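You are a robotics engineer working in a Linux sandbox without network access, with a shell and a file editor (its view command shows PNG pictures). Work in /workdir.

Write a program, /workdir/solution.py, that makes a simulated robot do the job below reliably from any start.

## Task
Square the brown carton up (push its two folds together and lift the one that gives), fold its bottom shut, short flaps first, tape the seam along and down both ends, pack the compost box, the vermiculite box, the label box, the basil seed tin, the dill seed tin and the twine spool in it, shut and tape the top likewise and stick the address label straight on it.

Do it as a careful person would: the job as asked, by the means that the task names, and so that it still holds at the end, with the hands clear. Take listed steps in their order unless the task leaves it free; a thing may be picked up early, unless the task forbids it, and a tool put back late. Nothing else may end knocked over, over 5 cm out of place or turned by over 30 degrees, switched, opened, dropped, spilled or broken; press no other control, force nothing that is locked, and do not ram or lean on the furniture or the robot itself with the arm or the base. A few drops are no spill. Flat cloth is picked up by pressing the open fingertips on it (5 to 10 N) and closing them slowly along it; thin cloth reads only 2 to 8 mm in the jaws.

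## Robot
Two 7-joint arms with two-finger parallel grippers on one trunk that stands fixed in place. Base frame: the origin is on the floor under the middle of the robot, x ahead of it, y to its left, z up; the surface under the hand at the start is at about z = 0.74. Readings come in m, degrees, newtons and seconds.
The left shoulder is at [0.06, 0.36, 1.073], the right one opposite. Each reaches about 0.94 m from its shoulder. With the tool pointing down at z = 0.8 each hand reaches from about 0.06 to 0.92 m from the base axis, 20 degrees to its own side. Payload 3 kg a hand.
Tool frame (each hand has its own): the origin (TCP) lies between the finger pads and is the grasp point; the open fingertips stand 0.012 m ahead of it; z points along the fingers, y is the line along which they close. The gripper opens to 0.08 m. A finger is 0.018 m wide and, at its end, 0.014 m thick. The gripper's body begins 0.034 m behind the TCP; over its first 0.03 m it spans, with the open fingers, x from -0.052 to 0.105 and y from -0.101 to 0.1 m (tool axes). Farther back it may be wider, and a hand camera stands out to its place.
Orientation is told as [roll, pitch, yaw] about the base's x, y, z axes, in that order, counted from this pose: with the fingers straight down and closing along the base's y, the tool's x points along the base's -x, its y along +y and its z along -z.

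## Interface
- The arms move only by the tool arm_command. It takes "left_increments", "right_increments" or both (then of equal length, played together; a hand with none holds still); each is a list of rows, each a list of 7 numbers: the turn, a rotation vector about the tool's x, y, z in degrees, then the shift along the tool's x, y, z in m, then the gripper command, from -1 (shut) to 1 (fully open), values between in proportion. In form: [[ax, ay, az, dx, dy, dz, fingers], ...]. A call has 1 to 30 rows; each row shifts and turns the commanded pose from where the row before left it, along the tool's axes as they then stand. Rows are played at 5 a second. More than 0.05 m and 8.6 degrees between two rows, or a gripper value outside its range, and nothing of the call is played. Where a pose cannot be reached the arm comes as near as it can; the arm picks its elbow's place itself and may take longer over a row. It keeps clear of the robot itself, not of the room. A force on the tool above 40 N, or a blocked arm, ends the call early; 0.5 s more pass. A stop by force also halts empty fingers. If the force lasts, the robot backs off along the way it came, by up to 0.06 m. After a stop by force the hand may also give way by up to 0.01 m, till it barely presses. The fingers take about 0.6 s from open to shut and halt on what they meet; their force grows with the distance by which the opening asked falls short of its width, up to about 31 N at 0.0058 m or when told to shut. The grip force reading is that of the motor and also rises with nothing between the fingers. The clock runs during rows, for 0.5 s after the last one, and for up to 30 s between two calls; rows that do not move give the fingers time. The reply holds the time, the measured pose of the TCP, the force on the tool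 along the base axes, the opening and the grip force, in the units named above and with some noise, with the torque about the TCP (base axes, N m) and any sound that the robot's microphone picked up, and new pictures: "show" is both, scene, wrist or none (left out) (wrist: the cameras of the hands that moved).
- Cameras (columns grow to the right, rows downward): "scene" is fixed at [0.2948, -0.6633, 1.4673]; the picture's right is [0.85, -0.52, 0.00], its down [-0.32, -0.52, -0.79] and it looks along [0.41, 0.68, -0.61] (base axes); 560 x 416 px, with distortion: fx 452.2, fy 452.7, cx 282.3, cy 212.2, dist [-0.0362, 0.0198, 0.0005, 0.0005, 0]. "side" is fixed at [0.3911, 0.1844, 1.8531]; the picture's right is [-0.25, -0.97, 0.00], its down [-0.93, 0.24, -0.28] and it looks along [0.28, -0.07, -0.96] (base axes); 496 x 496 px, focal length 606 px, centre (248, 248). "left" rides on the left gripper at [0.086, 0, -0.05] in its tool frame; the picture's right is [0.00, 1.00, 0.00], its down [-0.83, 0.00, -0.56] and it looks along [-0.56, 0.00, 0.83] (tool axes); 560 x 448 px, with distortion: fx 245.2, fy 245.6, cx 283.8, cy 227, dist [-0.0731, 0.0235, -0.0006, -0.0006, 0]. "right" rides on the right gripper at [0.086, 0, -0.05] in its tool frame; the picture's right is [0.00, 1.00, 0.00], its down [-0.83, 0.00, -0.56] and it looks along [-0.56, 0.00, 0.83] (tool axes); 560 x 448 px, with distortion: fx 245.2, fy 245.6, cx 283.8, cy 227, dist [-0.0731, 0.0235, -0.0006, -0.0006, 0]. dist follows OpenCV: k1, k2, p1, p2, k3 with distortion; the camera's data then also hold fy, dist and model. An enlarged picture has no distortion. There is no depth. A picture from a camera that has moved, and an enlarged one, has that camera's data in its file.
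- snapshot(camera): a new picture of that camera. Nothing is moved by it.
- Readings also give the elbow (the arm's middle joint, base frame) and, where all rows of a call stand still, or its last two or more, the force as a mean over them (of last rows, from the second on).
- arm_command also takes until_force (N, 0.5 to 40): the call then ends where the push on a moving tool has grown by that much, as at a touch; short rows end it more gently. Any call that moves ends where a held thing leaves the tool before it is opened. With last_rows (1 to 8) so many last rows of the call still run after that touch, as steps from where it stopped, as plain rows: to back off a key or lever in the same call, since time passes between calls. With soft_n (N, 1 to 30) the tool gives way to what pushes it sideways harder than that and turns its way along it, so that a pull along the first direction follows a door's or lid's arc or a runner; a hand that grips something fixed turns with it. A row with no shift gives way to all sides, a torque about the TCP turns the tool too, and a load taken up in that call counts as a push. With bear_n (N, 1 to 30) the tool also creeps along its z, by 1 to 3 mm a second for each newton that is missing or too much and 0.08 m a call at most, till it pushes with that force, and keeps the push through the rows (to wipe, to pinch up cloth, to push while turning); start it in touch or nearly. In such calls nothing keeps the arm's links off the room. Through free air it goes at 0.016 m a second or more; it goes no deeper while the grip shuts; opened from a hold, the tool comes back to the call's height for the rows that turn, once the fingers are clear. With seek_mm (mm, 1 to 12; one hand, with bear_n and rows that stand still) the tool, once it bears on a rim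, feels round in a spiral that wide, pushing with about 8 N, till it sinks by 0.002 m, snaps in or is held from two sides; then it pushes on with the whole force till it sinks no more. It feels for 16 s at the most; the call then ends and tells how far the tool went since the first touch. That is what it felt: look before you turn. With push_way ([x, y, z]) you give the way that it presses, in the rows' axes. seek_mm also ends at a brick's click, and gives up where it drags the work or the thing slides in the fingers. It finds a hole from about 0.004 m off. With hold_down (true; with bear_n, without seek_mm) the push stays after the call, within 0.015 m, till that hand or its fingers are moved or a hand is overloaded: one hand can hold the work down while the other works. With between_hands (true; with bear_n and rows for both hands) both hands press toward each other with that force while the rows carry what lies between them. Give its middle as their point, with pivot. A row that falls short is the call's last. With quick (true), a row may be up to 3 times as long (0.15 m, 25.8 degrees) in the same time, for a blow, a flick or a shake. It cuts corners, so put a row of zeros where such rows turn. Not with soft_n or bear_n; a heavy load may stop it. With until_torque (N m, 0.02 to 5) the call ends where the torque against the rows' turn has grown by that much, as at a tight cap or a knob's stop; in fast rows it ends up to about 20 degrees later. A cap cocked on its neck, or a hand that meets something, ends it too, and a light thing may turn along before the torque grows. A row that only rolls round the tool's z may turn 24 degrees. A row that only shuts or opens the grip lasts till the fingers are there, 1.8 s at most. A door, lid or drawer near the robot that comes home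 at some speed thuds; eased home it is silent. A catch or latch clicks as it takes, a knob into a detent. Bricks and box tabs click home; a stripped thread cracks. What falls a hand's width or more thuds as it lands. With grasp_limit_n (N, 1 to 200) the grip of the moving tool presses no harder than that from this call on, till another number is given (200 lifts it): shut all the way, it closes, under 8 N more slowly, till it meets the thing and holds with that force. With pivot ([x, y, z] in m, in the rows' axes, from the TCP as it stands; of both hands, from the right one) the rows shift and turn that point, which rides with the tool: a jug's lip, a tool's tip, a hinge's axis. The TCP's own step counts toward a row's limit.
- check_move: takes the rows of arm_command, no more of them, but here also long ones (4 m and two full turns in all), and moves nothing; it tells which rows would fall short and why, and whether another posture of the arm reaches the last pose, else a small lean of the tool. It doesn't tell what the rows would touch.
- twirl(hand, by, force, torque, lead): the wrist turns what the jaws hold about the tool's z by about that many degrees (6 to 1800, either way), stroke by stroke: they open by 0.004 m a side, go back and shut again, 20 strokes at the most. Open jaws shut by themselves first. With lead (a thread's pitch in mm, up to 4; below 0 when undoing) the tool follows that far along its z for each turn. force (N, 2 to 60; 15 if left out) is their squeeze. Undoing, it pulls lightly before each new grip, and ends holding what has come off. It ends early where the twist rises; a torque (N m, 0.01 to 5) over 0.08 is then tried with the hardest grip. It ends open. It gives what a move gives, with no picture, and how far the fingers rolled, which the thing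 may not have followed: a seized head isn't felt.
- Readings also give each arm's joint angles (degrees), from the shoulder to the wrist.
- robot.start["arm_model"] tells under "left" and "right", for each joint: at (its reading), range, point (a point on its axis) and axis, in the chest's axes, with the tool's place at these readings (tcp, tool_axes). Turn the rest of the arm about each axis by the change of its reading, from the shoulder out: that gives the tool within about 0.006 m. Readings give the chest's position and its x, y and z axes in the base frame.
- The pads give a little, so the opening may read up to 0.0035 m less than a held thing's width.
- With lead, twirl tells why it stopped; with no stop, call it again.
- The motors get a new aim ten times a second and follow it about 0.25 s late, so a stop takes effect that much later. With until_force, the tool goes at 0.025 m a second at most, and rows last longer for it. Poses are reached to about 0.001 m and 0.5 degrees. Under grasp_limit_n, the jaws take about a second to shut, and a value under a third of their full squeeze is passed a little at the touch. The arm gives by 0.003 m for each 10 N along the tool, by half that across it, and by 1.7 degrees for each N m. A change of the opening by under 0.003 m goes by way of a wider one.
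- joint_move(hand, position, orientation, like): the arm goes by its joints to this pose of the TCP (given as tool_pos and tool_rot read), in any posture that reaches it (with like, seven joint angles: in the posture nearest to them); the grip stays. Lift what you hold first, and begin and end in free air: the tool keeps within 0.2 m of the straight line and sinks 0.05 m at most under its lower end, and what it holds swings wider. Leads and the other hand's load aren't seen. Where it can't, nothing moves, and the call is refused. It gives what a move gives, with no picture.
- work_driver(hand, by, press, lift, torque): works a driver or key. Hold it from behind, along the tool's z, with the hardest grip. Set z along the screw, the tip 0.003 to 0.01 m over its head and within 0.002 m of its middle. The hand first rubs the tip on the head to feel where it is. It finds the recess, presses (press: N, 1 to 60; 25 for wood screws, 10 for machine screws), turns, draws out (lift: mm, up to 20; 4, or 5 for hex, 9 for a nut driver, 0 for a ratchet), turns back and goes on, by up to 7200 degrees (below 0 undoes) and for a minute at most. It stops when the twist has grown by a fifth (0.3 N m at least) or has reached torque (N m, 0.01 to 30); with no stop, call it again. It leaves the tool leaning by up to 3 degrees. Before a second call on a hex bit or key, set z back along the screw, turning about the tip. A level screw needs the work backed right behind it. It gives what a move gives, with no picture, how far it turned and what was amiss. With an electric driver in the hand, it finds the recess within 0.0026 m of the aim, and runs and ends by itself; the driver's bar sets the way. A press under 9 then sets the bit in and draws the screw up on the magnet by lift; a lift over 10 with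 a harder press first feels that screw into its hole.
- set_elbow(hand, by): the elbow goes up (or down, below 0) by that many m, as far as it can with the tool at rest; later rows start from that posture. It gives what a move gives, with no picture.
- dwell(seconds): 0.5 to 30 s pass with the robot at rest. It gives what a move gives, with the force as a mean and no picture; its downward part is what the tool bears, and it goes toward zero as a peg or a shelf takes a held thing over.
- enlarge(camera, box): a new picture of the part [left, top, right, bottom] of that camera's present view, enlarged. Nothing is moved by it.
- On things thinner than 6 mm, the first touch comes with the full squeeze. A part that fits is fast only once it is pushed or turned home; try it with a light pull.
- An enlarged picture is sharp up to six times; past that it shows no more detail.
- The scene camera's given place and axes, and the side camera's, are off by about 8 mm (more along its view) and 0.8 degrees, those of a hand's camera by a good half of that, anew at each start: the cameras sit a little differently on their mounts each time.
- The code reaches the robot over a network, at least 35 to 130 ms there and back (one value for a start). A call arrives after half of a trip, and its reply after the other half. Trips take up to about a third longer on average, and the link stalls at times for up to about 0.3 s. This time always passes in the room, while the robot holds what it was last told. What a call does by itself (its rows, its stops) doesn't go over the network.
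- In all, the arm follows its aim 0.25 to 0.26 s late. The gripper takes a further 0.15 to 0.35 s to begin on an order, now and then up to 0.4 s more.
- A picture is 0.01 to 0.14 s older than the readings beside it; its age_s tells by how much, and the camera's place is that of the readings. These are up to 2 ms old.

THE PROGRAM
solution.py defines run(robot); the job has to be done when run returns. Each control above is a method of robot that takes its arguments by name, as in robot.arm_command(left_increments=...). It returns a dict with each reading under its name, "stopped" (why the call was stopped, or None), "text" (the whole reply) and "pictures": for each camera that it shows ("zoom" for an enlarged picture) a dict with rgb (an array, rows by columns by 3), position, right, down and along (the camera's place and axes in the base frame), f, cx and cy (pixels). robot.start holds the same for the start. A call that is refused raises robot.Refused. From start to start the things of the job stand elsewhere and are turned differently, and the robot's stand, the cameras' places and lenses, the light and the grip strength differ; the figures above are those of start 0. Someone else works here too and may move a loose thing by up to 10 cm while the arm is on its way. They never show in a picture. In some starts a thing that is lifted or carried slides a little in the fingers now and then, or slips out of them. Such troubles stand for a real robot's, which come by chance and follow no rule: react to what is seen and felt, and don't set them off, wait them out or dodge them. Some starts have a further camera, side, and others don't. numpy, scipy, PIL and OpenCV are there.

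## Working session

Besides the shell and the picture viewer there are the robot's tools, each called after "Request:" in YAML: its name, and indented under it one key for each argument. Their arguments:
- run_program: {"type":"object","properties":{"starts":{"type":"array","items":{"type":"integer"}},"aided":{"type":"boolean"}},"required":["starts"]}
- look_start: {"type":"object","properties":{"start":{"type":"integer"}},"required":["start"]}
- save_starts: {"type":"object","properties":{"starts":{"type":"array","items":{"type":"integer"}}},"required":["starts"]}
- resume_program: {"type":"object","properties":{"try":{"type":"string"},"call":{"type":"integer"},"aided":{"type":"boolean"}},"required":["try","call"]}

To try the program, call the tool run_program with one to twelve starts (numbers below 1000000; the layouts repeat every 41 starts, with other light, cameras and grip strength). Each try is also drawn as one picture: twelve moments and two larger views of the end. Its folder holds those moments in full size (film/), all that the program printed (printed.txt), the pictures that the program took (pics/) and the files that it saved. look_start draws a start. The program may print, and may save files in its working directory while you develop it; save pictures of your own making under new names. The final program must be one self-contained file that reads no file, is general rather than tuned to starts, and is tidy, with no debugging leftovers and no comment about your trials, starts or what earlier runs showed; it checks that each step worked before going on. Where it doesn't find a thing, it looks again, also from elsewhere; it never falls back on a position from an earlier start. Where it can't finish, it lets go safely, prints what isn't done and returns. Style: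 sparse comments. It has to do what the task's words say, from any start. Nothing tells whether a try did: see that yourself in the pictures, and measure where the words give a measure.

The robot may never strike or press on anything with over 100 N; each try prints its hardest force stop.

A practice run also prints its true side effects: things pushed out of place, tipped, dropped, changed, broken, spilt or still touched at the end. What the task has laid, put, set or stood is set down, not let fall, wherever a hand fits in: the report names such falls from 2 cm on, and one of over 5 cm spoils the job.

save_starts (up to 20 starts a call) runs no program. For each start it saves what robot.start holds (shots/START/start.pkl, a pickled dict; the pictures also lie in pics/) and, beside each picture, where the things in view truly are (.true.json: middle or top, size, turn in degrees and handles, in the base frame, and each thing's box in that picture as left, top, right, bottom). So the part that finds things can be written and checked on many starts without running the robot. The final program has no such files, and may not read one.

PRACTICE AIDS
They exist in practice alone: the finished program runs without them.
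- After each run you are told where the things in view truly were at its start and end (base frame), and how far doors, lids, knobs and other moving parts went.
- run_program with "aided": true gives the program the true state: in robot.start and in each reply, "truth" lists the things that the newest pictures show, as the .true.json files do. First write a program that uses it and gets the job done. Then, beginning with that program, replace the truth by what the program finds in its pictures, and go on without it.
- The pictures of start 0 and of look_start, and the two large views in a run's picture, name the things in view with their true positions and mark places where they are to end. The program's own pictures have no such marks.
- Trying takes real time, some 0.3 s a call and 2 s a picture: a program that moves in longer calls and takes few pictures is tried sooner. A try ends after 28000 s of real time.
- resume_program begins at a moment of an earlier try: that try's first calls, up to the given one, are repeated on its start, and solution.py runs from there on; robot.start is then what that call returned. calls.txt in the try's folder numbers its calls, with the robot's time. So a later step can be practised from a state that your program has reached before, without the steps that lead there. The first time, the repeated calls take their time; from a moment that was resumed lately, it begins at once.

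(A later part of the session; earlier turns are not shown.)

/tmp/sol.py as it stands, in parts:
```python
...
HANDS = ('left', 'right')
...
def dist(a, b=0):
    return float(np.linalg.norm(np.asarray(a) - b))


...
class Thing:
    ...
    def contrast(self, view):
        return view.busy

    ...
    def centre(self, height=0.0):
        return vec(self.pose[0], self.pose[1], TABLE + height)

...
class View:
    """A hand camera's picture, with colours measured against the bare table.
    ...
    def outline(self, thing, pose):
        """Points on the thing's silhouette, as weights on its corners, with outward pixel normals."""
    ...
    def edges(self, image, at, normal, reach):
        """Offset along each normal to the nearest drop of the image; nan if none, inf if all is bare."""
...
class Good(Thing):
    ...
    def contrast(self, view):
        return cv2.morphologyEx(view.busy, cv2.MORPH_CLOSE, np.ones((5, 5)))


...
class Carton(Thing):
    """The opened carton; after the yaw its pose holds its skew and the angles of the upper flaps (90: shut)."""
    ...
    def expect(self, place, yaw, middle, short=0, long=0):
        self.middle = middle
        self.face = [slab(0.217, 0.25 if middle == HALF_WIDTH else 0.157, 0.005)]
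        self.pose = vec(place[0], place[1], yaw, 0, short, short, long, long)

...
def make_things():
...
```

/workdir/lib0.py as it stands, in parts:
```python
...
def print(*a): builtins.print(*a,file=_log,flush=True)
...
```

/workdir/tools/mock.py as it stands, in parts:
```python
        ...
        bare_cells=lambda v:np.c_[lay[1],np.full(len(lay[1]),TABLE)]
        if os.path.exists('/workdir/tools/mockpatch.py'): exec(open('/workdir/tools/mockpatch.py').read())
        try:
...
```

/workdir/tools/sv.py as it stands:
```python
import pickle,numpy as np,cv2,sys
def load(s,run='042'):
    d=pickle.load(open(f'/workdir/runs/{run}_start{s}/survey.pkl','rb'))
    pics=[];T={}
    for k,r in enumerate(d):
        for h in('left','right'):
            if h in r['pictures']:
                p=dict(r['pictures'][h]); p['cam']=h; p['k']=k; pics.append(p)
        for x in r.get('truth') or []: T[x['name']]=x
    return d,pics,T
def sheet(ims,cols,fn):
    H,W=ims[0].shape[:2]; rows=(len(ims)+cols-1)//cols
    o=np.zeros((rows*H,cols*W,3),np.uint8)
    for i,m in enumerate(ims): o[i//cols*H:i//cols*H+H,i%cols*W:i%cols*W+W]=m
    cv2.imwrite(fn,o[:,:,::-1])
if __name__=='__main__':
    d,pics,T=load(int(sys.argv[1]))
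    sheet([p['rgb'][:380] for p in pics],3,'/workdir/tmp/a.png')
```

Request:
run_program:
  starts: [0,5,6,9]
  aided: true

```text
start 0: the program ran to its end; ended at 170 s after 94 calls; force stops 1, the hardest at 53 N; side effects: kit carton back bottom is still touched; kit carton front bottom is still touched; picture: runs/044_start0/film.png
truly, at the start (base frame, m): brown carton middle [0.634, 0.004, 0.742], turned -86.0 degrees; compost box middle [0.635, 0.193, 0.76], turned 109.0 degrees; brown carton inside top [0.589, 0.001, 0.818], turned -86.0 degrees; vermiculite box middle [0.852, 0.389, 0.758], turned -154.0 degrees; label box middle [0.634, 0.453, 0.75], turned -50.0 degrees; basil seed tin middle [0.6, 0.285, 0.752], turned -125.0 degrees; dill seed tin middle [0.766, 0.424, 0.752], turned 13.0 degrees; twine spool middle [0.725, 0.318, 0.76], turned -132.0 degrees; address label middle [0.89, -0.315, 0.815], turned -108.0 degrees; brown carton back wall middle [0.644, -0.146, 0.751], turned to 178.0 degrees (shut 90.0, open 0.0); brown carton back bottom flap middle [0.555, -0.151, 0.751], turned to 0.0 degrees (shut 90.0, open 0.0); brown carton right wall middle [0.646, -0.176, 0.744], turned to 2.0 degrees (shut 90.0, open 0.0); brown carton right bottom flap middle [0.561, -0.181, 0.744], turned to -0.0 degrees (shut 90.0, open 0.0); brown carton back top flap middle [0.732, -0.14, 0.751], turned to 0.0 degrees (shut 90.0, open 0.0); brown carton right top flap middle [0.73, -0.17, 0.744], turned to -0.0 degrees (shut 90.0, open 0.0); brown carton front bottom flap middle [0.545, -0.002, 0.742], turned to 0.0 degrees (shut 90.0, open 0.0)
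truly, at the end (base frame, m): brown carton middle [0.402, -0.073, 0.866], turned -55.0 degrees; compost box middle [0.635, 0.193, 0.76], turned 109.0 degrees; brown carton inside top [0.465, -0.029, 0.911], turned -55.0 degrees; vermiculite box middle [0.852, 0.389, 0.758], turned -154.0 degrees; label box middle [0.634, 0.453, 0.75], turned -50.0 degrees; basil seed tin middle [0.6, 0.285, 0.752], turned -125.0 degrees; dill seed tin middle [0.766, 0.424, 0.752], turned 13.0 degrees; twine spool middle [0.725, 0.318, 0.76], turned -132.0 degrees; address label middle [0.89, -0.315, 0.815], turned -108.0 degrees; brown carton front bottom flap middle [0.409, -0.068, 0.954], turned to 13.4 degrees (shut 90.0, open 0.0); brown carton back bottom flap middle [0.521, 0.009, 0.954], turned to 13.3 degrees (shut 90.0, open 0.0); brown carton back wall middle [0.528, 0.014, 0.866], turned to 90.1 degrees (shut 90.0, open 0.0); brown carton left bottom flap middle [0.425, 0.028, 0.921], turned to 78.1 degrees (shut 90.0, open 0.0); brown carton right bottom flap middle [0.504, -0.087, 0.921], turned to 77.9 degrees (shut 90.0, open 0.0); brown carton left wall middle [0.404, 0.059, 0.866], turned to 89.9 degrees (shut 90.0, open 0.0); brown carton right wall middle [0.526, -0.117, 0.866], turned to 89.9 degrees (shut 90.0, open 0.0)
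truly, parts that move: brown carton back wall turns from 90 (shut) to 0 (open) degrees: 178 at the start, 47.2 to 178 on the way, 90.1 at the end; brown carton back bottom flap turns from 90 (shut) to 0 (open) degrees: 0 at the start, -68.9 to 13.3 on the way, 13.3 at the end; brown carton right wall turns from 90 (shut) to 0 (open) degrees: 2 at the start, 2 to 132.8 on the way, 89.9 at the end; brown carton right bottom flap turns from 90 (shut) to 0 (open) degrees: -0 at the start, -0 to 138.9 on the way, 77.9 at the end; brown carton back top flap turns from 90 (shut) to 0 (open) degrees: 0 at the start, 0 to 0.9 on the way, 0.9 at the end; brown carton right top flap turns from 90 (shut) to 0 (open) degrees: -0 at the start, -0 to -0 on the way, -0 at the end; brown carton front bottom flap turns from 90 (shut) to 0 (open) degrees: 0 at the start, -69.4 to 13.4 on the way, 13.4 at the end; brown carton left bottom flap turns from 90 (shut) to 0 (open) degrees: 0 at the start, 0 to 139.4 on the way, 78.1 at the end
FAILED shut its bottom Failed('a move was stopped (stopped in row 18 (right hand): the force on the tool passed its limit at 53 N (the readings are from after the stop); the commanded pose is now the measured one)')

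start 5: the program ran to its end; ended at 34 s after 26 calls; force stops 0; side effects: none; picture: runs/044_start5/film.png
truly, at the start (base frame, m): brown carton middle [0.615, 0.093, 0.742], turned -123.0 degrees; compost box middle [0.553, 0.302, 0.76], turned 68.0 degrees; brown carton inside top [0.577, 0.117, 0.819], turned -123.0 degrees; vermiculite box middle [0.759, 0.279, 0.758], turned -174.0 degrees; label box middle [0.805, 0.406, 0.75], turned 3.0 degrees; basil seed tin middle [0.689, 0.479, 0.752], turned 44.0 degrees; dill seed tin middle [0.552, 0.437, 0.752], turned -117.0 degrees; twine spool middle [0.784, 0.521, 0.76], turned -145.0 degrees; address label middle [0.846, -0.278, 0.815], turned -107.0 degrees; brown carton back top flap middle [0.607, -0.082, 0.751], turned to 0.1 degrees (shut 90.0, open 0.0); brown carton back wall middle [0.533, -0.033, 0.751], turned to 178.0 degrees (shut 90.0, open 0.0); brown carton right wall middle [0.517, -0.058, 0.744], turned to 2.0 degrees (shut 90.0, open 0.0); brown carton front top flap middle [0.689, 0.044, 0.742], turned to 0.0 degrees (shut 90.0, open 0.0); brown carton left top flap middle [0.703, 0.071, 0.749], turned to 0.0 degrees (shut 90.0, open 0.0); brown carton left wall middle [0.631, 0.118, 0.749], turned to 2.0 degrees (shut 90.0, open 0.0); brown carton back bottom flap middle [0.459, 0.016, 0.751], turned to 0.0 degrees (shut 90.0, open 0.0)
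truly, at the end (base frame, m): brown carton middle [0.616, 0.093, 0.742], turned -123.0 degrees; compost box middle [0.553, 0.302, 0.76], turned 68.0 degrees; brown carton inside top [0.579, 0.117, 0.819], turned -123.0 degrees; vermiculite box middle [0.759, 0.279, 0.758], turned -174.0 degrees; label box middle [0.805, 0.406, 0.75], turned 3.0 degrees; basil seed tin middle [0.689, 0.479, 0.752], turned 44.0 degrees; dill seed tin middle [0.552, 0.437, 0.752], turned -117.0 degrees; twine spool middle [0.784, 0.521, 0.76], turned -145.0 degrees; address label middle [0.846, -0.278, 0.815], turned -107.0 degrees; red tape gun middle [0.575, -0.31, 0.769], turned -91.0 degrees; brown carton right top flap middle [0.587, -0.104, 0.744], turned to -0.1 degrees (shut 90.0, open 0.0); brown carton back top flap middle [0.607, -0.081, 0.75], turned to 0.5 degrees (shut 90.0, open 0.0); brown carton right wall middle [0.516, -0.058, 0.744], turned to 2.0 degrees (shut 90.0, open 0.0); brown carton back wall middle [0.533, -0.032, 0.751], turned to 178.0 degrees (shut 90.0, open 0.0); label feeder middle [0.871, -0.286, 0.777], turned -107.0 degrees; brown carton back bottom flap middle [0.459, 0.017, 0.751], turned to 0.0 degrees (shut 90.0, open 0.0)
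truly, parts that move: brown carton back top flap turns from 90 (shut) to 0 (open) degrees: 0.1 at the start, 0.1 to 0.5 on the way, 0.5 at the end; brown carton back wall turns from 90 (shut) to 0 (open) degrees: 178 at the start, 178 to 178 on the way, 178 at the end; brown carton right wall turns from 90 (shut) to 0 (open) degrees: 2 at the start, 2 to 2 on the way, 2 at the end; brown carton front top flap turns from 90 (shut) to 0 (open) degrees: 0 at the start, 0 to 0 on the way, 0 at the end; brown carton left top flap turns from 90 (shut) to 0 (open) degrees: 0 at the start, 0 to 0 on the way, 0 at the end; brown carton left wall turns from 90 (shut) to 0 (open) degrees: 2 at the start, 2 to 2 on the way, 2 at the end; brown carton back bottom flap turns from 90 (shut) to 0 (open) degrees: 0 at the start, 0 to 0 on the way, 0 at the end; brown carton left bottom flap turns from 90 (shut) to 0 (open) degrees: 0 at the start, 0 to 0 on the way, 0 at the end
FAILED make room Failed('a move was stopped (stopped in row 1 (right hand): the held thing left the tool; the commanded pose is now the measured one)')

start 6: the program ran to its end; ended at 65 s after 45 calls; force stops 0; side effects: none; picture: runs/044_start6/film.png
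truly, at the start (base frame, m): brown carton middle [0.564, 0.168, 0.742], turned -80.0 degrees; compost box middle [0.495, 0.35, 0.76], turned 52.0 degrees; brown carton inside top [0.52, 0.16, 0.818], turned -80.0 degrees; vermiculite box middle [0.605, 0.382, 0.758], turned 176.0 degrees; label box middle [0.728, 0.28, 0.75], turned -96.0 degrees; basil seed tin middle [0.53, 0.462, 0.752], turned 106.0 degrees; dill seed tin middle [0.706, 0.504, 0.752], turned -161.0 degrees; twine spool middle [0.807, 0.452, 0.76], turned -130.0 degrees; address label middle [0.773, -0.248, 0.815], turned -115.0 degrees; brown carton back bottom flap middle [0.503, 0.005, 0.751], turned to 0.0 degrees (shut 90.0, open 0.0); brown carton back wall middle [0.59, 0.02, 0.751], turned to 178.0 degrees (shut 90.0, open 0.0); brown carton back top flap middle [0.678, 0.036, 0.751], turned to 0.0 degrees (shut 90.0, open 0.0); brown carton front bottom flap middle [0.477, 0.153, 0.742], turned to 0.0 degrees (shut 90.0, open 0.0); brown carton left bottom flap middle [0.475, 0.183, 0.748], turned to 0.0 degrees (shut 90.0, open 0.0); brown carton left wall middle [0.559, 0.198, 0.748], turned to 2.0 degrees (shut 90.0, open 0.0); brown carton front top flap middle [0.652, 0.184, 0.742], turned to 0.0 degrees (shut 90.0, open 0.0)
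truly, at the end (base frame, m): compost box middle [0.495, 0.35, 0.76], turned 52.0 degrees; brown carton inside top [0.411, 0.044, 0.818], turned -75.0 degrees; vermiculite box middle [0.605, 0.382, 0.758], turned 176.0 degrees; label box middle [0.728, 0.28, 0.75], turned -96.0 degrees; basil seed tin middle [0.53, 0.462, 0.752], turned 106.0 degrees; dill seed tin middle [0.706, 0.504, 0.752], turned -161.0 degrees; twine spool middle [0.807, 0.452, 0.76], turned -130.0 degrees; address label middle [0.773, -0.248, 0.815], turned -115.0 degrees; brown carton right wall middle [0.5, -0.119, 0.744], turned to 2.0 degrees (shut 90.0, open 0.0); brown carton back wall middle [0.492, -0.09, 0.751], turned to 178.0 degrees (shut 90.0, open 0.0); brown carton right bottom flap middle [0.418, -0.141, 0.744], turned to 0.0 degrees (shut 90.0, open 0.0); brown carton back bottom flap middle [0.406, -0.112, 0.751], turned to 0.0 degrees (shut 90.0, open 0.0); brown carton right top flap middle [0.582, -0.097, 0.744], turned to -0.0 degrees (shut 90.0, open 0.0); brown carton back top flap middle [0.578, -0.067, 0.751], turned to 0.0 degrees (shut 90.0, open 0.0); brown carton front bottom flap middle [0.368, 0.033, 0.742], turned to 0.1 degrees (shut 90.0, open 0.0); brown carton front top flap middle [0.54, 0.078, 0.742], turned to 0.1 degrees (shut 90.0, open 0.0)
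truly, parts that move: brown carton back bottom flap turns from 90 (shut) to 0 (open) degrees: 0 at the start, 0 to 0 on the way, 0 at the end; brown carton back wall turns from 90 (shut) to 0 (open) degrees: 178 at the start, 178 to 178 on the way, 178 at the end; brown carton back top flap turns from 90 (shut) to 0 (open) degrees: 0 at the start, 0 to 0 on the way, 0 at the end; brown carton front bottom flap turns from 90 (shut) to 0 (open) degrees: 0 at the start, 0 to 0.1 on the way, 0.1 at the end; brown carton left bottom flap turns from 90 (shut) to 0 (open) degrees: 0 at the start, 0 to 0 on the way, 0 at the end; brown carton left wall turns from 90 (shut) to 0 (open) degrees: 2 at the start, 2 to 2 on the way, 2 at the end; brown carton front top flap turns from 90 (shut) to 0 (open) degrees: 0 at the start, 0 to 0.1 on the way, 0.1 at the end; brown carton left top flap turns from 90 (shut) to 0 (open) degrees: 0 at the start, 0 to 0 on the way, 0 at the end
FAILED make room Failed('the left arm did not get into its posture')

start 9: the program ran to its end; ended at 172 s after 94 calls; force stops 1, the hardest at 48 N; side effects: kit carton back bottom is still touched; kit carton front bottom is still touched; picture: runs/044_start9/film.png
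truly, at the start (base frame, m): brown carton middle [0.655, 0.029, 0.742], turned 163.0 degrees; compost box middle [0.48, 0.283, 0.76], turned -25.0 degrees; brown carton inside top [0.668, 0.071, 0.818], turned 163.0 degrees; vermiculite box middle [0.562, 0.397, 0.758], turned 34.0 degrees; label box middle [0.741, 0.434, 0.75], turned -97.0 degrees; basil seed tin middle [0.672, 0.252, 0.752], turned 76.0 degrees; dill seed tin middle [0.527, 0.51, 0.752], turned 123.0 degrees; twine spool middle [0.589, 0.299, 0.76], turned -178.0 degrees; address label middle [0.809, -0.262, 0.815], turned -63.0 degrees; brown carton right bottom flap middle [0.507, 0.161, 0.744], turned to -0.0 degrees (shut 90.0, open 0.0); brown carton back bottom flap middle [0.537, 0.157, 0.751], turned to 0.0 degrees (shut 90.0, open 0.0); brown carton back top flap middle [0.486, -0.014, 0.751], turned to 0.0 degrees (shut 90.0, open 0.0); brown carton front top flap middle [0.629, -0.057, 0.742], turned to 0.0 degrees (shut 90.0, open 0.0); brown carton left top flap middle [0.659, -0.061, 0.748], turned to 0.0 degrees (shut 90.0, open 0.0); brown carton right wall middle [0.482, 0.08, 0.744], turned to 2.0 degrees (shut 90.0, open 0.0); brown carton back wall middle [0.511, 0.071, 0.751], turned to 178.0 degrees (shut 90.0, open 0.0)
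truly, at the end (base frame, m): brown carton middle [0.526, 0.012, 0.866], turned 126.0 degrees; compost box middle [0.48, 0.283, 0.76], turned -25.0 degrees; brown carton inside top [0.464, -0.034, 0.911], turned 126.0 degrees; vermiculite box middle [0.562, 0.397, 0.758], turned 34.0 degrees; label box middle [0.741, 0.434, 0.75], turned -97.0 degrees; basil seed tin middle [0.672, 0.252, 0.752], turned 76.0 degrees; dill seed tin middle [0.527, 0.51, 0.752], turned 123.0 degrees; twine spool middle [0.589, 0.299, 0.76], turned -178.0 degrees; address label middle [0.809, -0.262, 0.815], turned -63.0 degrees; brown carton back bottom flap middle [0.409, -0.074, 0.954], turned to 13.7 degrees (shut 90.0, open 0.0); brown carton front bottom flap middle [0.519, 0.006, 0.954], turned to 13.7 degrees (shut 90.0, open 0.0); brown carton back wall middle [0.402, -0.079, 0.866], turned to 90.1 degrees (shut 90.0, open 0.0); brown carton left bottom flap middle [0.505, -0.09, 0.921], turned to 78.1 degrees (shut 90.0, open 0.0); brown carton right bottom flap middle [0.423, 0.023, 0.921], turned to 78.4 degrees (shut 90.0, open 0.0); brown carton left wall middle [0.527, -0.12, 0.866], turned to 89.9 degrees (shut 90.0, open 0.0); brown carton right wall middle [0.401, 0.053, 0.866], turned to 89.9 degrees (shut 90.0, open 0.0)
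truly, parts that move: brown carton right bottom flap turns from 90 (shut) to 0 (open) degrees: -0 at the start, -0 to 140.2 on the way, 78.4 at the end; brown carton back bottom flap turns from 90 (shut) to 0 (open) degrees: 0 at the start, -68.6 to 13.7 on the way, 13.7 at the end; brown carton back top flap turns from 90 (shut) to 0 (open) degrees: 0 at the start, -0.2 to 0.5 on the way, -0.2 at the end; brown carton front top flap turns from 90 (shut) to 0 (open) degrees: 0 at the start, 0 to 1.4 on the way, 1.4 at the end; brown carton left top flap turns from 90 (shut) to 0 (open) degrees: 0 at the start, 0 to 0 on the way, 0 at the end; brown carton right wall turns from 90 (shut) to 0 (open) degrees: 2 at the start, 2 to 133.3 on the way, 89.9 at the end; brown carton back wall turns from 90 (shut) to 0 (open) degrees: 178 at the start, 46.7 to 178 on the way, 90.1 at the end; brown carton left wall turns from 90 (shut) to 0 (open) degrees: 2 at the start, 2 to 90.8 on the way, 89.9 at the end
FAILED shut its bottom Failed('a move was stopped (stopped in row 18 (right hand): the force on the tool passed its limit at 48 N (the readings are from after the stop); the commanded pose is now the measured one)')
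```

```bash
cd /workdir; cut -c1-250 runs/044_start0/log.txt | sed -n '17,200p' | grep -v PIC | tail -n 62
```

```text
44 65.3 square_up:1166 |l [0.484,0.122,0.755] F[-0.3,0.2,-0.1] g0.060 q[10,29,16,139,-2,9,-65] |r [0.48,-0.246,0.768] F[0.1,1.4,-0.1] g0.040 q[-9,24,23,145,51,13,-37]
45 67.0 square_up:1167 |r [0.481,-0.232,0.768] F[0.0,0.0,-0.4] g0.040 q[-7,24,24,144,51,12,-35] 
      ! ["stopped in row 1 (right hand): the force on the tool changed by as much as was asked; the commanded pose now lies on the row's line, as far along as the tool got"]
46 69.0 square_up:1182 |l [0.485,0.13,0.755] F[-0.2,12.9,2.2] g0.060 q[10,29,16,140,-2,9,-65] |r [0.48,-0.222,0.788] F[0.2,-11.0,0.3] g0.042 q[-5,20,23,146,49,14,-30]
47 72.1 square_up:1182 |l [0.485,0.129,0.755] F[-0.1,5.7,-1.6] g0.060 q[-4,32,27,141,0,6,-72] |r [0.48,-0.196,0.855] F[-1.0,-6.0,2.4] g0.041 q[-2,8,22,148,42,23,-19]
48 74.7 square_up:1182 |l [0.485,0.13,0.756] F[0.0,2.9,-1.6] g0.060 q[-27,42,44,143,-1,1,-82] |r [0.48,-0.146,0.892] F[-0.4,-3.0,3.2] g0.040 q[5,4,21,146,18,27,10]
49 78.5 square_up:1182 |l [0.485,0.146,0.756] F[0.7,0.6,0.3] g0.060 q[-30,42,44,144,-2,1,-84] |r [0.481,-0.075,0.908] F[0.0,-1.8,11.8] g0.040 q[11,8,22,138,5,31,29]
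50 80.4 square_up:1183 |l [0.485,0.286,0.916] F[0.2,0.1,0.5] g0.060 q[-96,27,94,151,1,31,-93]
51 83.8 square_up:1185>overbend:1198 |r [0.481,0.023,0.869] F[0.3,0.8,1.7] g0.040 q[23,22,19,123,-11,36,50]
52 91.4 square_up:1185>overbend:1199>wait:284 |l [0.486,0.286,0.916] F[-0.1,0.9,0.3] g0.060 q[-96,27,94,151,1,32,-93] |r [0.481,0.023,0.869] F[-0.8,0.6,2.9] g0.040 q[23,22,19,123,-11,36,50]
53 95.5 square_up:1185>overbend:1200 |r [0.481,-0.081,0.907] F[-1.2,-0.6,10.8] g0.040 q[11,7,21,139,6,31,28]
54 96.7 square_up:1185>overbend:1201 |r [0.481,-0.084,0.913] F[0.4,0.0,-0.3] g0.040 q[11,6,22,139,7,32,26]
55 97.7 square_up:1185>overbend:1202 |r [0.481,-0.125,0.962] F[0.7,-0.5,0.1] g0.040 q[8,-4,20,141,12,39,19]
56 101.4 square_up:1187>measure:1016>travel:333 |l [0.483,0.205,1.117] F[-0.4,0.5,0.6] g0.080 q[-117,29,138,135,-9,62,-62] |r [0.482,-0.187,1.117] F[-0.2,0.4,-0.5] g0.080 q[16,-20,2,134,14,63,-78]
    follow carton True [0.4812, 0.0047, -90.3582, 2.8811, 0.0, 0.0, 0.0, 0.0] [0.93, 0.93] err(mm,deg) [1.2, 0.7] -0.4 tilt 0 age 2 bbf=0 btf=0 bw=92 ltf=0 lw=88 rbf=0 rtf=-0 rw=88
      cpu 0.2
===== 3 stand it on end call 58
59 103.8 stand_up:1244>tumble:1222 |l [0.483,0.205,1.117] F[-0.3,-0.2,0.0] g0.019 q[-117,29,138,135,-9,62,-62] |r [0.482,-0.187,1.117] F[0.4,-0.5,0.2] g0.020 q[16,-20,2,134,14,63,-78]
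60 105.6 stand_up:1244>tumble:1224>steer:298 |l [0.476,0.188,1.062] F[-0.5,-0.6,0.2] g0.019 q[-92,53,116,146,-49,54,-36]
61 107.3 stand_up:1244>tumble:1224>steer:298 |l [0.464,0.165,0.979] F[0.5,0.0,-0.8] g0.019 q[-93,35,104,156,-81,16,-15]
62 109.2 stand_up:1244>tumble:1224>steer:298 |r [0.482,-0.186,1.117] F[-0.5,0.0,0.5] g0.020 q[-15,-23,30,134,25,66,-87]
63 110.7 stand_up:1244>tumble:1224>steer:298 |r [0.478,-0.18,1.082] F[-0.5,-1.1,0.0] g0.020 q[-42,-38,53,140,54,67,-110]
64 112.2 stand_up:1244>tumble:1224>steer:298 |r [0.471,-0.169,1.027] F[0.1,0.2,-0.6] g0.020 q[-47,-44,61,150,83,66,-132]
65 113.7 stand_up:1244>tumble:1224>steer:298 |r [0.464,-0.158,0.973] F[-1.2,0.6,0.2] g0.020 q[-56,-50,73,158,111,75,-154]
66 115.3 stand_up:1244>tumble:1225 |l [0.463,0.14,0.879] F[0.0,-0.1,0.1] g0.019 q[-63,39,74,147,-118,18,18] |r [0.464,-0.133,0.872] F[0.2,0.1,-0.5] g0.020 q[-70,-46,98,154,127,72,-165]
67 116.9 stand_up:1244>tumble:1228 |l [0.465,0.126,0.88] F[-0.5,6.2,0.2] g0.019 q[-60,40,74,146,-117,20,18] |r [0.464,-0.118,0.873] F[0.9,-6.0,-0.3] g0.020 q[-68,-46,98,153,128,70,-163]
68 118.2 stand_up:1244>tumble:1228 |l [0.465,0.126,0.88] F[-0.9,8.4,1.4] g0.019 q[-60,40,74,146,-117,20,18] |r [0.464,-0.119,0.873] F[0.6,-9.5,-1.4] g0.020 q[-68,-46,98,153,128,70,-163]
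69 122.2 stand_up:1244>tumble:1236 |l [0.44,0.097,0.899] F[-7.9,9.7,-0.2] g0.019 q[-65,76,75,136,-17,49,-15] |r [0.576,-0.106,0.898] F[6.8,-9.7,-0.8] g0.020 q[-142,-73,129,53,68,142,-93]
70 124.5 stand_up:1244>tumble:1237 |l [0.434,0.107,0.886] F[0.4,-0.6,-0.7] g0.019 q[-66,76,74,137,-18,48,-17] |r [0.58,-0.112,0.883] F[0.9,0.9,-0.3] g0.020 q[-144,-75,130,50,68,141,-93]
71 125.9 stand_up:1244>tumble:1238 |l [0.424,0.124,1.005] F[-0.2,-0.2,-0.4] g0.019 q[-76,73,90,141,-11,56,-9] |r [0.593,-0.129,1.002] F[-0.6,0.2,-1.0] g0.020 q[-148,-68,128,45,70,151,-86]
72 129.3 stand_up:1247>measure:1016>travel:333 |l [0.461,0.16,1.166] F[-1.0,-0.1,0.1] g0.080 q[-78,56,123,128,-38,81,-30] |r [0.459,-0.23,1.165] F[0.6,0.2,0.1] g0.080 q[-66,-59,52,128,54,101,-116]
    follow carton True [0.4593, -0.0326, -54.9818, 1.0092, 1.1317, -1.6849, 0.5633, 0.4996] [0.99, 0.67] err(mm,deg) [3.2, -2.7] -1.0 tilt 90 age 0 bbf=0 bw=93 fbf=0 lbf=0 lw=87 rbf=0 rw=87
      cpu 0.6
===== 4 shut its bottom call 74
75 132.3 shut_bottom:1291>splay:1268>travel:333 |l [0.542,0.025,1.057] F[-0.9,0.0,0.3] g0.030 q[-37,64,94,101,-42,85,-81] |r [0.376,-0.09,1.057] F[-0.3,-0.1,-0.8] g0.030 q[-33,-82,63,152,77,79,-45]
76 134.0 shut_bottom:1291>splay:1269 |l [0.501,-0.004,0.988] F[0.3,-0.8,0.4] g0.030 q[-36,66,89,111,-46,76,-77] |r [0.417,-0.062,0.987] F[-0.8,0.2,-0.5] g0.030 q[-40,-78,77,148,89,71,-47]
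77 138.4 shut_bottom:1291>splay:1270 |l [0.564,0.04,0.955] F[-4.3,-1.7,3.6] g0.030 q[-37,69,85,104,-48,78,-85] |r [0.353,-0.106,0.955] F[3.4,2.0,3.2] g0.030 q[-26,-82,79,163,93,70,-47]
78 140.5 shut_bottom:1291>splay:1271 |l [0.538,0.021,1.032] F[0.7,-0.2,-0.1] g0.030 q[-37,65,92,103,-44,82,-81] |r [0.381,-0.086,1.033] F[-0.1,0.3,-0.1] g0.030 q[-33,-81,67,153,81,76,-45]
79 143.3 shut_bottom:1292>measure:1016>travel:333 |l [0.46,0.162,1.166] F[0.4,0.4,0.1] g0.080 q[-80,56,123,128,-37,80,-31] |r [0.458,-0.228,1.166] F[-0.4,-0.3,0.1] g0.080 q[-53,-47,48,130,44,90,-108]
    follow carton True [0.4603, -0.0318, -55.4399, 0.6366, 1.3608, -1.0452, -34.7775, -34.7141] [0.9, 0.64] err(mm,deg) [2.4, -1.8] -0.4 tilt 90 age 0 bbf=-35 bw=92 fbf=-35 lbf=0 lw=88 rbf=0 rw=88
82 145.9 shut_bottom:1293>fold_pair:1285>travel:333 |l [0.381,0.084,1.045] F[-0.2,-0.5,-0.5] g0.030 q[-78,36,124,142,-33,65,12] |r [0.539,-0.147,1.044] F[0.5,0.1,-0.1] g0.030 q[-68,-35,82,123,38,68,-128]
83 147.1 shut_bottom:1293>fold_pair:1286 |l [0.381,0.084,0.977] F[0.2,0.6,0.8] g0.030 q[-74,30,115,147,-35,53,12] |r [0.538,-0.147,0.977] F[-0.9,0.2,0.3] g0.030 q[-74,-36,92,127,42,59,-130]
84 153.8 shut_bottom:1293>fold_pair:1287 |l [0.415,0.034,0.904] F[1.3,-4.3,8.9] g0.030 q[-39,14,73,150,-37,11,12] |r [0.505,-0.096,0.904] F[-2.3,5.6,10.8] g0.030 q[-86,-32,110,128,57,61,-137]
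85 155.2 shut_bottom:1293>fold_pair:1287 |l [0.415,0.034,0.904] F[1.4,-3.9,9.4] g0.030 q[-39,14,73,150,-37,11,12] |r [0.505,-0.096,0.904] F[-3.0,4.9,11.6] g0.030 q[-86,-32,110,128,57,61,-137]
86 159.0 shut_bottom:1293>fold_pair:1288 |l [0.383,0.082,1.044] F[-0.6,-0.1,-0.3] g0.030 q[-89,42,128,153,-42,44,14] |r [0.537,-0.146,1.043] F[0.0,-0.3,0.6] g0.030 q[-76,-23,88,120,42,74,-131]
87 161.3 shut_bottom:1295>measure:1016>travel:333 |l [0.46,0.163,1.165] F[-0.4,0.3,0.4] g0.080 q[-81,54,124,128,-36,79,-33] |r [0.459,-0.226,1.165] F[-0.3,0.1,0.5] g0.080 q[-53,-48,49,130,45,90,-108]
    follow carton True [0.4603, -0.0316, -55.8211, -1.1412, 86.0, 86.0, -34.95, -34.7853] [0.91, 0.74] err(mm,deg) [1.5, 0.4] -0.8 tilt 90 age 0 bbf=-35 bw=90 fbf=-35 lbf=78 lw=90 rbf=78 rw=90
90 164.3 shut_bottom:1296>fold_pair:1285>travel:333 |l [0.594,0.058,1.048] F[0.7,-0.4,0.2] g0.030 q[-37,51,88,102,-52,81,-84] |r [0.326,-0.121,1.048] F[-0.5,0.0,0.1] g0.030 q[-38,-83,60,147,61,100,-44]
91 165.9 shut_bottom:1296>fold_pair:1286 |l [0.594,0.057,0.945] F[-0.3,-0.2,0.1] g0.030 q[-34,56,79,108,-59,71,-81] |r [0.327,-0.121,0.946] F[-0.5,0.2,0.4] g0.030 q[-34,-81,76,155,73,88,-44]
92 170.0 shut_bottom:1296>fold_pair:1287 |l [0.529,0.015,0.98] F[5.3,2.4,-0.1] g0.030 q[-36,60,86,110,-46,74,-81] |r [0.4,-0.073,0.979] F[-4.3,-4.0,2.3] g0.030 q[-40,-80,76,149,86,77,-46] 
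      ! ['stopped in row 18 (right hand): the force on the tool passed its limit at 53 N (the readings are from after the stop); the commanded pose is now the measured one']
FAILED                                                    ~~~~^^
  File "solution.py", line 1296, in shut_bottom
    self.fold_pair(True, -60, 98, 35, 0.04)
    ~~~~~~~~~~~~~~^^^^^^^^^^^^^^^^^^^^^^^^^
  File "solution.py", line 1287, in fold_pair
    arms.go({h: [pose(h, a) for a in steps(start, end, 6)] for h in HANDS}, hold=5)
    ~~~~~~~^^^^^^^^^^^^^^^^^^^^^^^^^^^^^^^^^^^^^^^^^^^^^^^^^^^^^^^^^^^^^^^^^^^^^^^^
  File "solution.py", line 267, in go
    raise Failed(f'a move was stopped ({stopped})')
<run_path>.Failed: a move was stopped (stopped in row 18 (right hand): the force on the tool passed its limit at 53 N (the readings are from after the stop); the commanded pose is now the measured one)
```

```bash
cd /workdir; for s in 5 6; do grep -v PIC runs/044_start$s/log.txt | cut -c1-260 | sed -n '/===== 1/,$p' | grep -v '^  File\|^    [a-z~]' | tail -n 16; done
```

```text
===== 1 make room call 16
17 22.7 1105>clear_zones:1095>put_aside:1080>make_way:1086>rest:956>travel:333 |l [0.401,0.397,1.084] F[0.3,-0.5,0.1] g0.080 q[-10,-38,4,152,3,66,-98]
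18 25.3 bring_flat:1105>clear_zones:1095>put_aside:1081>take:1032>travel:333 |r [0.582,-0.282,0.85] F[0.1,-0.7,-0.4] g0.060 q[12,22,2,124,-34,48,-46]
20 26.2 bring_flat:1105>clear_zones:1095>put_aside:1081>take:1037>travel:333 |r [0.581,-0.282,0.835] F[-0.9,-0.5,0.2] g0.060 q[12,23,1,124,-35,46,-45]
21 29.3 bring_flat:1105>clear_zones:1095>put_aside:1081>take:1038 |r [0.58,-0.282,0.77] F[0.7,-0.4,0.3] g0.060 q[13,32,0,122,-38,40,-41]
22 31.7 bring_flat:1105>clear_zones:1095>put_aside:1081>take:1039>grip:277 |r [0.58,-0.282,0.77] F[0.0,0.6,0.2] g0.022 q[13,32,0,122,-38,40,-41]
23 33.0 bring_flat:1105>clear_zones:1095>put_aside:1081>take:1041 |r [0.58,-0.283,0.842] F[0.7,-0.7,0.0] g0.000 q[12,22,2,124,-34,47,-45]
24 34.2 ing_flat:1105>clear_zones:1095>put_aside:1082>set_down:1050>travel:333 |r [0.58,-0.283,0.843] F[-0.7,0.3,0.4] g0.000 q[12,22,2,124,-34,47,-45] 
      ! ['stopped in row 1 (right hand): the held thing left the tool; the commanded pose is now the measured one']
FAILED ^^^^^^^^^^^^^^^^^^^^^^^^^^^^^^^^^^^^^^^^^^^^^^^^^^^^^
<run_path>.Failed: a move was stopped (stopped in row 1 (right hand): the held thing left the tool; the commanded pose is now the measured one)

32 50.2 bring_flat:1113>locate:1007>travel:333 |l [0.549,0.114,1.062] F[0.3,-0.2,0.8] g0.060 q[4,14,26,100,-5,87,3]
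34 53.1 bring_flat:1116>travel:333 |l [0.559,0.212,0.776] F[-1.0,-0.8,0.2] g0.060 q[-5,30,19,131,-24,22,-47] |r [0.598,-0.026,0.775] F[0.1,0.7,0.1] g0.060 q[22,41,10,106,-12,33,-61]
35 54.6 bring_flat:1118 |l [0.56,0.212,0.762] F[-1.0,0.3,1.3] g0.060 q[-4,32,17,130,-25,21,-46] 
      ! ["stopped in row 1 (left hand): the force on the tool changed by as much as was asked; the commanded pose now lies on the row's line, as far along as the tool got"]
36 56.0 bring_flat:1118 |r [0.599,-0.026,0.765] F[-0.4,0.0,1.3] g0.060 q[22,42,10,106,-12,32,-61] 
      ! ["stopped in row 1 (right hand): the force on the tool changed by as much as was asked; the commanded pose now lies on the row's line, as far along as the tool got"]
37 57.1 bring_flat:1120 |l [0.558,0.214,0.762] F[2.0,-3.4,6.1] g0.060 q[-4,32,17,130,-25,21,-46] |r [0.598,-0.025,0.765] F[0.1,0.3,4.6] g0.060 q[23,42,9,106,-12,33,-60]
38 60.3 bring_flat:1121 |l [0.441,0.098,0.762] F[2.8,1.2,9.0] g0.060 q[15,26,15,141,-26,15,-21] |r [0.5,-0.138,0.765] F[1.4,4.4,6.6] g0.060 q[14,28,10,136,-15,17,-67]
39 61.8 bring_flat:1122 |l [0.443,0.1,0.867] F[-0.4,0.5,-0.6] g0.060 q[4,9,29,145,-9,28,-35] |r [0.499,-0.137,0.871] F[-0.2,-0.5,0.6] g0.060 q[9,11,17,139,-7,30,-73]
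42 64.6 bring_flat:1124>locate:1007>travel:333 |l [0.439,0.027,1.028] F[0.5,-0.3,0.2] g0.060 q[8,5,35,118,-3,73,-7] 
      ! ['left hand out of reach, approached as far as the arm can: row 7 (row 7: the arm would meet the other arm; short by 0.009 m and 2.0 degrees)']
   REFUSED bring_flat:1124>locate:1007>travel:333>steer:298 joint_move it found no way there; nothing moved
FAILED py", line 1007, in locate
            ~~~~~~~~~^^^^^^^^^^^^^^^^^^^^^^^^^^^^^^^^^^^^^^^^^^^^^^^^^^^
<run_path>.Failed: the left arm did not get into its posture
```

```bash
cd /workdir; cat runs/021_start0/log.txt | cut -c1-220 | tail -n 30; grep -n "def run" -A40 runs/021_start0/solution.py | tail -n 42 | cut -c1-200
```

```text
126 t 126.2 | l [0.417, 0.06, 0.914] F[0.6, -3.5, 4.7] g0.03 | r [0.502, -0.06, 0.916] F[1.2, 0.3, 5.0] g0.0294
   truth C[0.396, -0.044, 0.866] yaw-55.0 tilt90 bbf=-37.4 bw=91.4 fbf=-36.1 lbf=119.1 lw=88.6 rbf=114.6 rw=88.6
134 t 127.8 | l [0.417, 0.061, 0.911] F[-0.4, -1.2, 8.6] g0.0299 | r [0.502, -0.061, 0.912] F[0.4, 0.4, 3.6] g0.0298
   truth C[0.396, -0.044, 0.866] yaw-55.0 tilt90 bbf=-41.1 bw=91.4 fbf=-38.8 lbf=125.1 lw=88.6 rbf=121.7 rw=88.6
142 t 129.5 | l [0.416, 0.062, 0.907] F[2.0, -2.1, 11.4] g0.0298 | r [0.503, -0.062, 0.908] F[-0.7, 1.1, 3.5] g0.0298
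   truth C[0.396, -0.044, 0.866] yaw-55.0 tilt90 bw=91.4 lbf=132.2 ltf=-0.0 lw=88.6 rbf=129.1 rtf=0.0 rw=88.6
148 t 131.1 | l [0.415, 0.064, 0.904] F[1.1, -2.9, 13.7] g0.0298 | r [0.504, -0.064, 0.905] F[-0.6, 1.3, 4.2] g0.0298
   truth C[0.396, -0.044, 0.866] yaw-55.0 tilt90 bw=91.3 lbf=137.0 ltf=-0.0 lw=88.7 rbf=135.2 rtf=0.0 rw=88.7
154 t 132.7 | l [0.414, 0.065, 0.902] F[3.4, -4.8, 12.4] g0.0298 | r [0.505, -0.065, 0.903] F[-2.0, 3.0, 7.1] g0.0301
   truth C[0.396, -0.044, 0.866] yaw-55.0 tilt90 bw=91.3 lbf=141.7 ltf=-0.0 lw=88.6 rbf=139.9 rtf=0.0 rw=88.6
waited t 136.4 | l [0.414, 0.065, 0.902] F[3.2, -4.6, 13.0] g0.0298 | r [0.505, -0.065, 0.903] F[-1.8, 2.8, 6.8] g0.0301
   truth C[0.396, -0.045, 0.866] yaw-55.0 tilt90 bbf=-36.3 bw=90.9 fbf=-36.1 lbf=84.9 lw=89.1 rbf=83.6 rw=89.1
waited t 153.3 | l [0.414, 0.066, 0.902] F[2.2, -4.4, 13.1] g0.0298 | r [0.506, -0.066, 0.903] F[-1.7, 3.6, 6.0] g0.0298
   truth C[0.397, -0.045, 0.866] yaw-55.0 tilt90 bbf=-36.3 bw=90.7 fbf=-36.1 lbf=86.9 lw=89.3 rbf=84.9 rw=89.3
waited t 185.3 | l [0.414, 0.066, 0.902] F[1.6, -4.7, 12.2] g0.0298 | r [0.506, -0.066, 0.903] F[-2.0, 3.6, 3.9] g0.0298
   truth C[0.397, -0.045, 0.866] yaw-55.0 tilt90 bbf=-36.3 bw=90.7 fbf=-36.1 lbf=87.7 lw=89.3 rbf=84.9 rw=89.3
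   truth C[0.397, -0.045, 0.866] yaw-55.0 tilt90 bbf=-36.3 bw=90.7 fbf=-36.1 lbf=87.7 lw=89.3 rbf=84.9 rw=89.3
221:def run(robot):
222-    b=Bot(robot)
223-    O=V(0.459,0.0,0.866); u=V(cos(-55),sin(-55),0); w=np.cross(Z,u)
224-    top=O+0.047*Z; S=sides(u)
225-    P=lambda h,ph,r=0.034: onflap(top+0.105*S[h],S[h],ph,r,18,1,0.03)
226-    b.go(**{h:[(P(h,60)[0]+0.04*Z,P(h,60)[1]),P(h,60)] for h in HANDS})
227-    b.go(**{h:[P(h,ph) for ph in range(66,127,6)] for h in HANDS},hold=2); b.say('126'); tr(b,'side')
228-    for ph in (134,142,148,154):
229-        b.go(**{h:[P(h,ph)] for h in HANDS},hold=3); b.say(str(ph)); tr(b,'side')
230-        if max(b.force(h)[2] for h in HANDS)>16: break
231-    for wait in (3,10,25):
232-        b.last=robot.dwell(seconds=wait); b.say('waited')
233-        b.go(**{h:[P(h,p) for p in range(ph,69,-8)]+[(P(h,70)[0]+0.02*Z,None)] for h in HANDS}); tr(b,'side')
234-        if wait<25: b.go(**{h:[P(h,p) for p in range(70,ph,8)]+[P(h,ph)] for h in HANDS})
235-    robot.dwell(seconds=25); tr(b,'side')
```

```bash
cd /workdir; grep "follow\|find " runs/044_start6/log.txt | tail -n 8 | cut -c1-200;  grep "follow\|find " runs/044_start0/log.txt | sed -n 11,15p | cut -c1-200; grep "follow\|find " runs/044_start9/log.txt | sed -n 11,25p | cut -c1-200; ls runs/044_start6/pics | tail -n 12
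```

```text
    find dill seed tin True [0.7094, 0.504, 12.3477] [0.99, 0.93] err(mm,deg) [3.4, -0.0] -6.7 tilt 0 age 0 
    find twine spool True [0.8102, 0.4507, -15.9328] [1.0, 0.98] err(mm,deg) [3.2, -1.3] -65.9 tilt 0 age 0 
    follow tape gun True [0.4836, -0.5089, 87.3733] [0.83, 0.79] err(mm,deg) [-2.1, 1.2] -0.6 tilt 0 age 0 
    follow flat carton False [0.5784, 0.0948, 279.9669] [0.29, 0.29] err(mm,deg) [1.4, 0.7] -0.0 tilt 0 age 0 
    find flat carton False [0.5784, 0.0948, 279.9669] [0.29, 0.29] err(mm,deg) [1.4, 0.7] -0.0 tilt 0 age 0 
    follow flat carton True [0.5779, 0.0948, 279.8469] [0.99, 0.91] err(mm,deg) [0.8, 0.6] -0.2 tilt 0 age 1 
    follow flat carton False [0.47, -0.02, -75.0] [0.22, 0.22] err(mm,deg) [-3.4, -2.6] 0.0 tilt 0 age 0 
    find flat carton False [0.47, -0.02, -75.0] [0.22, 0.22] err(mm,deg) [-3.4, -2.6] 0.0 tilt 0 age 0 
    find twine spool True [0.7261, 0.3177, 2.9216] [1.0, 0.95] err(mm,deg) [1.1, -0.3] -45.1 tilt 0 age 0 
    follow tape gun True [0.5239, -0.5622, 85.5203] [0.92, 0.81] err(mm,deg) [2.3, -1.2] 0.5 tilt 0 age 0 
    follow flat carton True [0.6392, -0.0703, 273.7274] [0.75, 0.74] err(mm,deg) [-0.0, 0.5] -0.3 tilt 0 age 0 
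    follow flat carton True [0.4823, -0.0702, -90.4576] [0.73, 0.72] err(mm,deg) [0.3, 0.8] -0.5 tilt 0 age 0 
    follow carton True [0.4812, 0.0047, -90.3582, 2.8811, 0.0, 0.0, 0.0, 0.0] [0.93, 0.93] err(mm,deg) [1.2, 0.7] -0.4 tilt 0 age 2 bbf=0 btf=0 bw=92 ltf=0 lw=88 rbf=0 rtf=-0 rw=88
    find twine spool True [0.5894, 0.2995, -7.739] [0.99, 0.91] err(mm,deg) [0.4, 0.5] -9.7 tilt 0 age 0 
    follow tape gun True [0.4919, -0.44, 97.0798] [0.89, 0.84] err(mm,deg) [1.1, -0.7] 0.1 tilt 0 age 0 
    follow flat carton False [0.5833, 0.0508, 163.3133] [0.68, 0.64] err(mm,deg) [0.0, -0.2] 0.3 tilt 0 age 0 
    find flat carton True [0.5829, 0.0505, 163.4644] [0.7, 0.67] err(mm,deg) [-0.4, -0.4] 0.5 tilt 0 age 0 
    follow flat carton True [0.4737, -0.0197, 121.2344] [0.73, 0.72] err(mm,deg) [1.3, 1.0] 0.2 tilt 0 age 0 
    follow carton True [0.5108, -0.0835, 120.4682, 1.0094, 0.0, 0.0, 0.0, 0.0] [0.87, 0.74] err(mm,deg) [-0.2, 0.5] -0.5 tilt 0 age 0 bbf=0 btf=0 bw=92 ltf=0 lw=88 rbf=0 rw=88
    follow carton True [0.4597, -0.0359, -54.2686, 0.4455, 0.7137, -1.3841, 0.3417, 0.2573] [0.95, 0.76] err(mm,deg) [-1.2, 2.2] -0.3 tilt 90 age 0 bbf=0 bw=92 fbf=0 lbf=0 lw=88 rbf=0 rw=88
    follow carton True [0.4598, -0.0367, -54.3975, -0.1382, 1.1296, -1.4661, -34.3418, -35.3774] [0.95, 0.76] err(mm,deg) [-1.1, 2.4] -0.4 tilt 90 age 0 bbf=-34 bw=92 fbf=-35 lbf=0 lw=88 rbf=0 rw=88
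    follow carton True [0.4603, -0.0376, -54.0982, -1.2212, 86.0, 86.0, -34.9325, -35.3297] [0.94, 0.79] err(mm,deg) [-0.6, 1.5] -0.1 tilt 90 age 0 bbf=-34 bw=91 fbf=-35 lbf=78 lw=89 rbf=78 rw=89
038_right.json
038_right.png
040_left.json
040_left.png
049_left.json
049_left.png
050_right.json
050_right.png
053_left.json
053_left.png
054_right.json
054_right.png
```

```bash
cd /workdir; cat > tools/ov.py <<'E'
"""ov.py RUN FITINDEX.. : overlay of fits (negative index ok); no index: list"""
import sys,glob,pickle; sys.path.insert(0,'/workdir/tools')
from sv import sheet
exec(''.join(open(f).read() for f in sorted(glob.glob('/workdir/src/[a-e]_*.py'))))
def loadrun(r):
    return pickle.load(open(glob.glob(f'/workdir/runs/{r}')[0]+'/pics.pkl','rb'))
def views_of(pics,mount):
    bare={h:None for h in HANDS}; out={}
    for n,h,p,T,g in pics:
        if h not in HANDS: continue
        v=View(p,mount[h],g,bare[h]); bare[h]=v.bare if v.bare is not None else bare[h]; v.rgb=p['rgb']; v.T=T; v.h=h; out[n]=v
    return out
def thing_of(name,pose,middle):
    f,g,l,lf,goods=make_things(); t={x.name:x for x in [f,g,l,lf,Carton()]+goods}[name]
    if name=='carton': t.expect(pose,pose[2],middle)
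    t.pose=np.array(pose); return t
def overlay(v,ths,mode=0):
    im=v.rgb.copy() if mode==0 else np.repeat(np.clip(v.busy*700,0,255).astype(np.uint8)[...,None],3,2)
    for th in ths:
        _,at,n=v.outline(th,th.pose)
        if not len(at): continue
        o=v.edges(th.contrast(v),at,n,8); slack=max(1.5,0.0015*v.focal[0]/dist(v.eye,th.centre()))
        for a,e in zip(at,o): cv2.circle(im,tuple((a+.5).astype(int).tolist()),1,(255,255,0) if np.isnan(e) else (0,0,255) if abs(e)<slack else (255,0,0),-1)
    return im
if __name__=='__main__':
    pics,fits,mount=loadrun(sys.argv[1])
    if len(sys.argv)==2:
        for i,f in enumerate(fits): print(i,*f[:4])
    else:
        V=views_of(pics,mount); ims=[]
        for i in sys.argv[2:]:
            n,k,name,ok,pose,mid=fits[int(i.rstrip('b'))]
            for m in [m for m in V if m<=n][-k:][-4:]: ims.append(overlay(V[m],[thing_of(name,pose,mid)],i[-1]=='b'))
        sheet(ims,2 if len(ims)<=4 else 3,'/workdir/tmp/a.png')
E
python3 tools/ov.py 044_start6 -1 -1b
```

```text
(no output)
```

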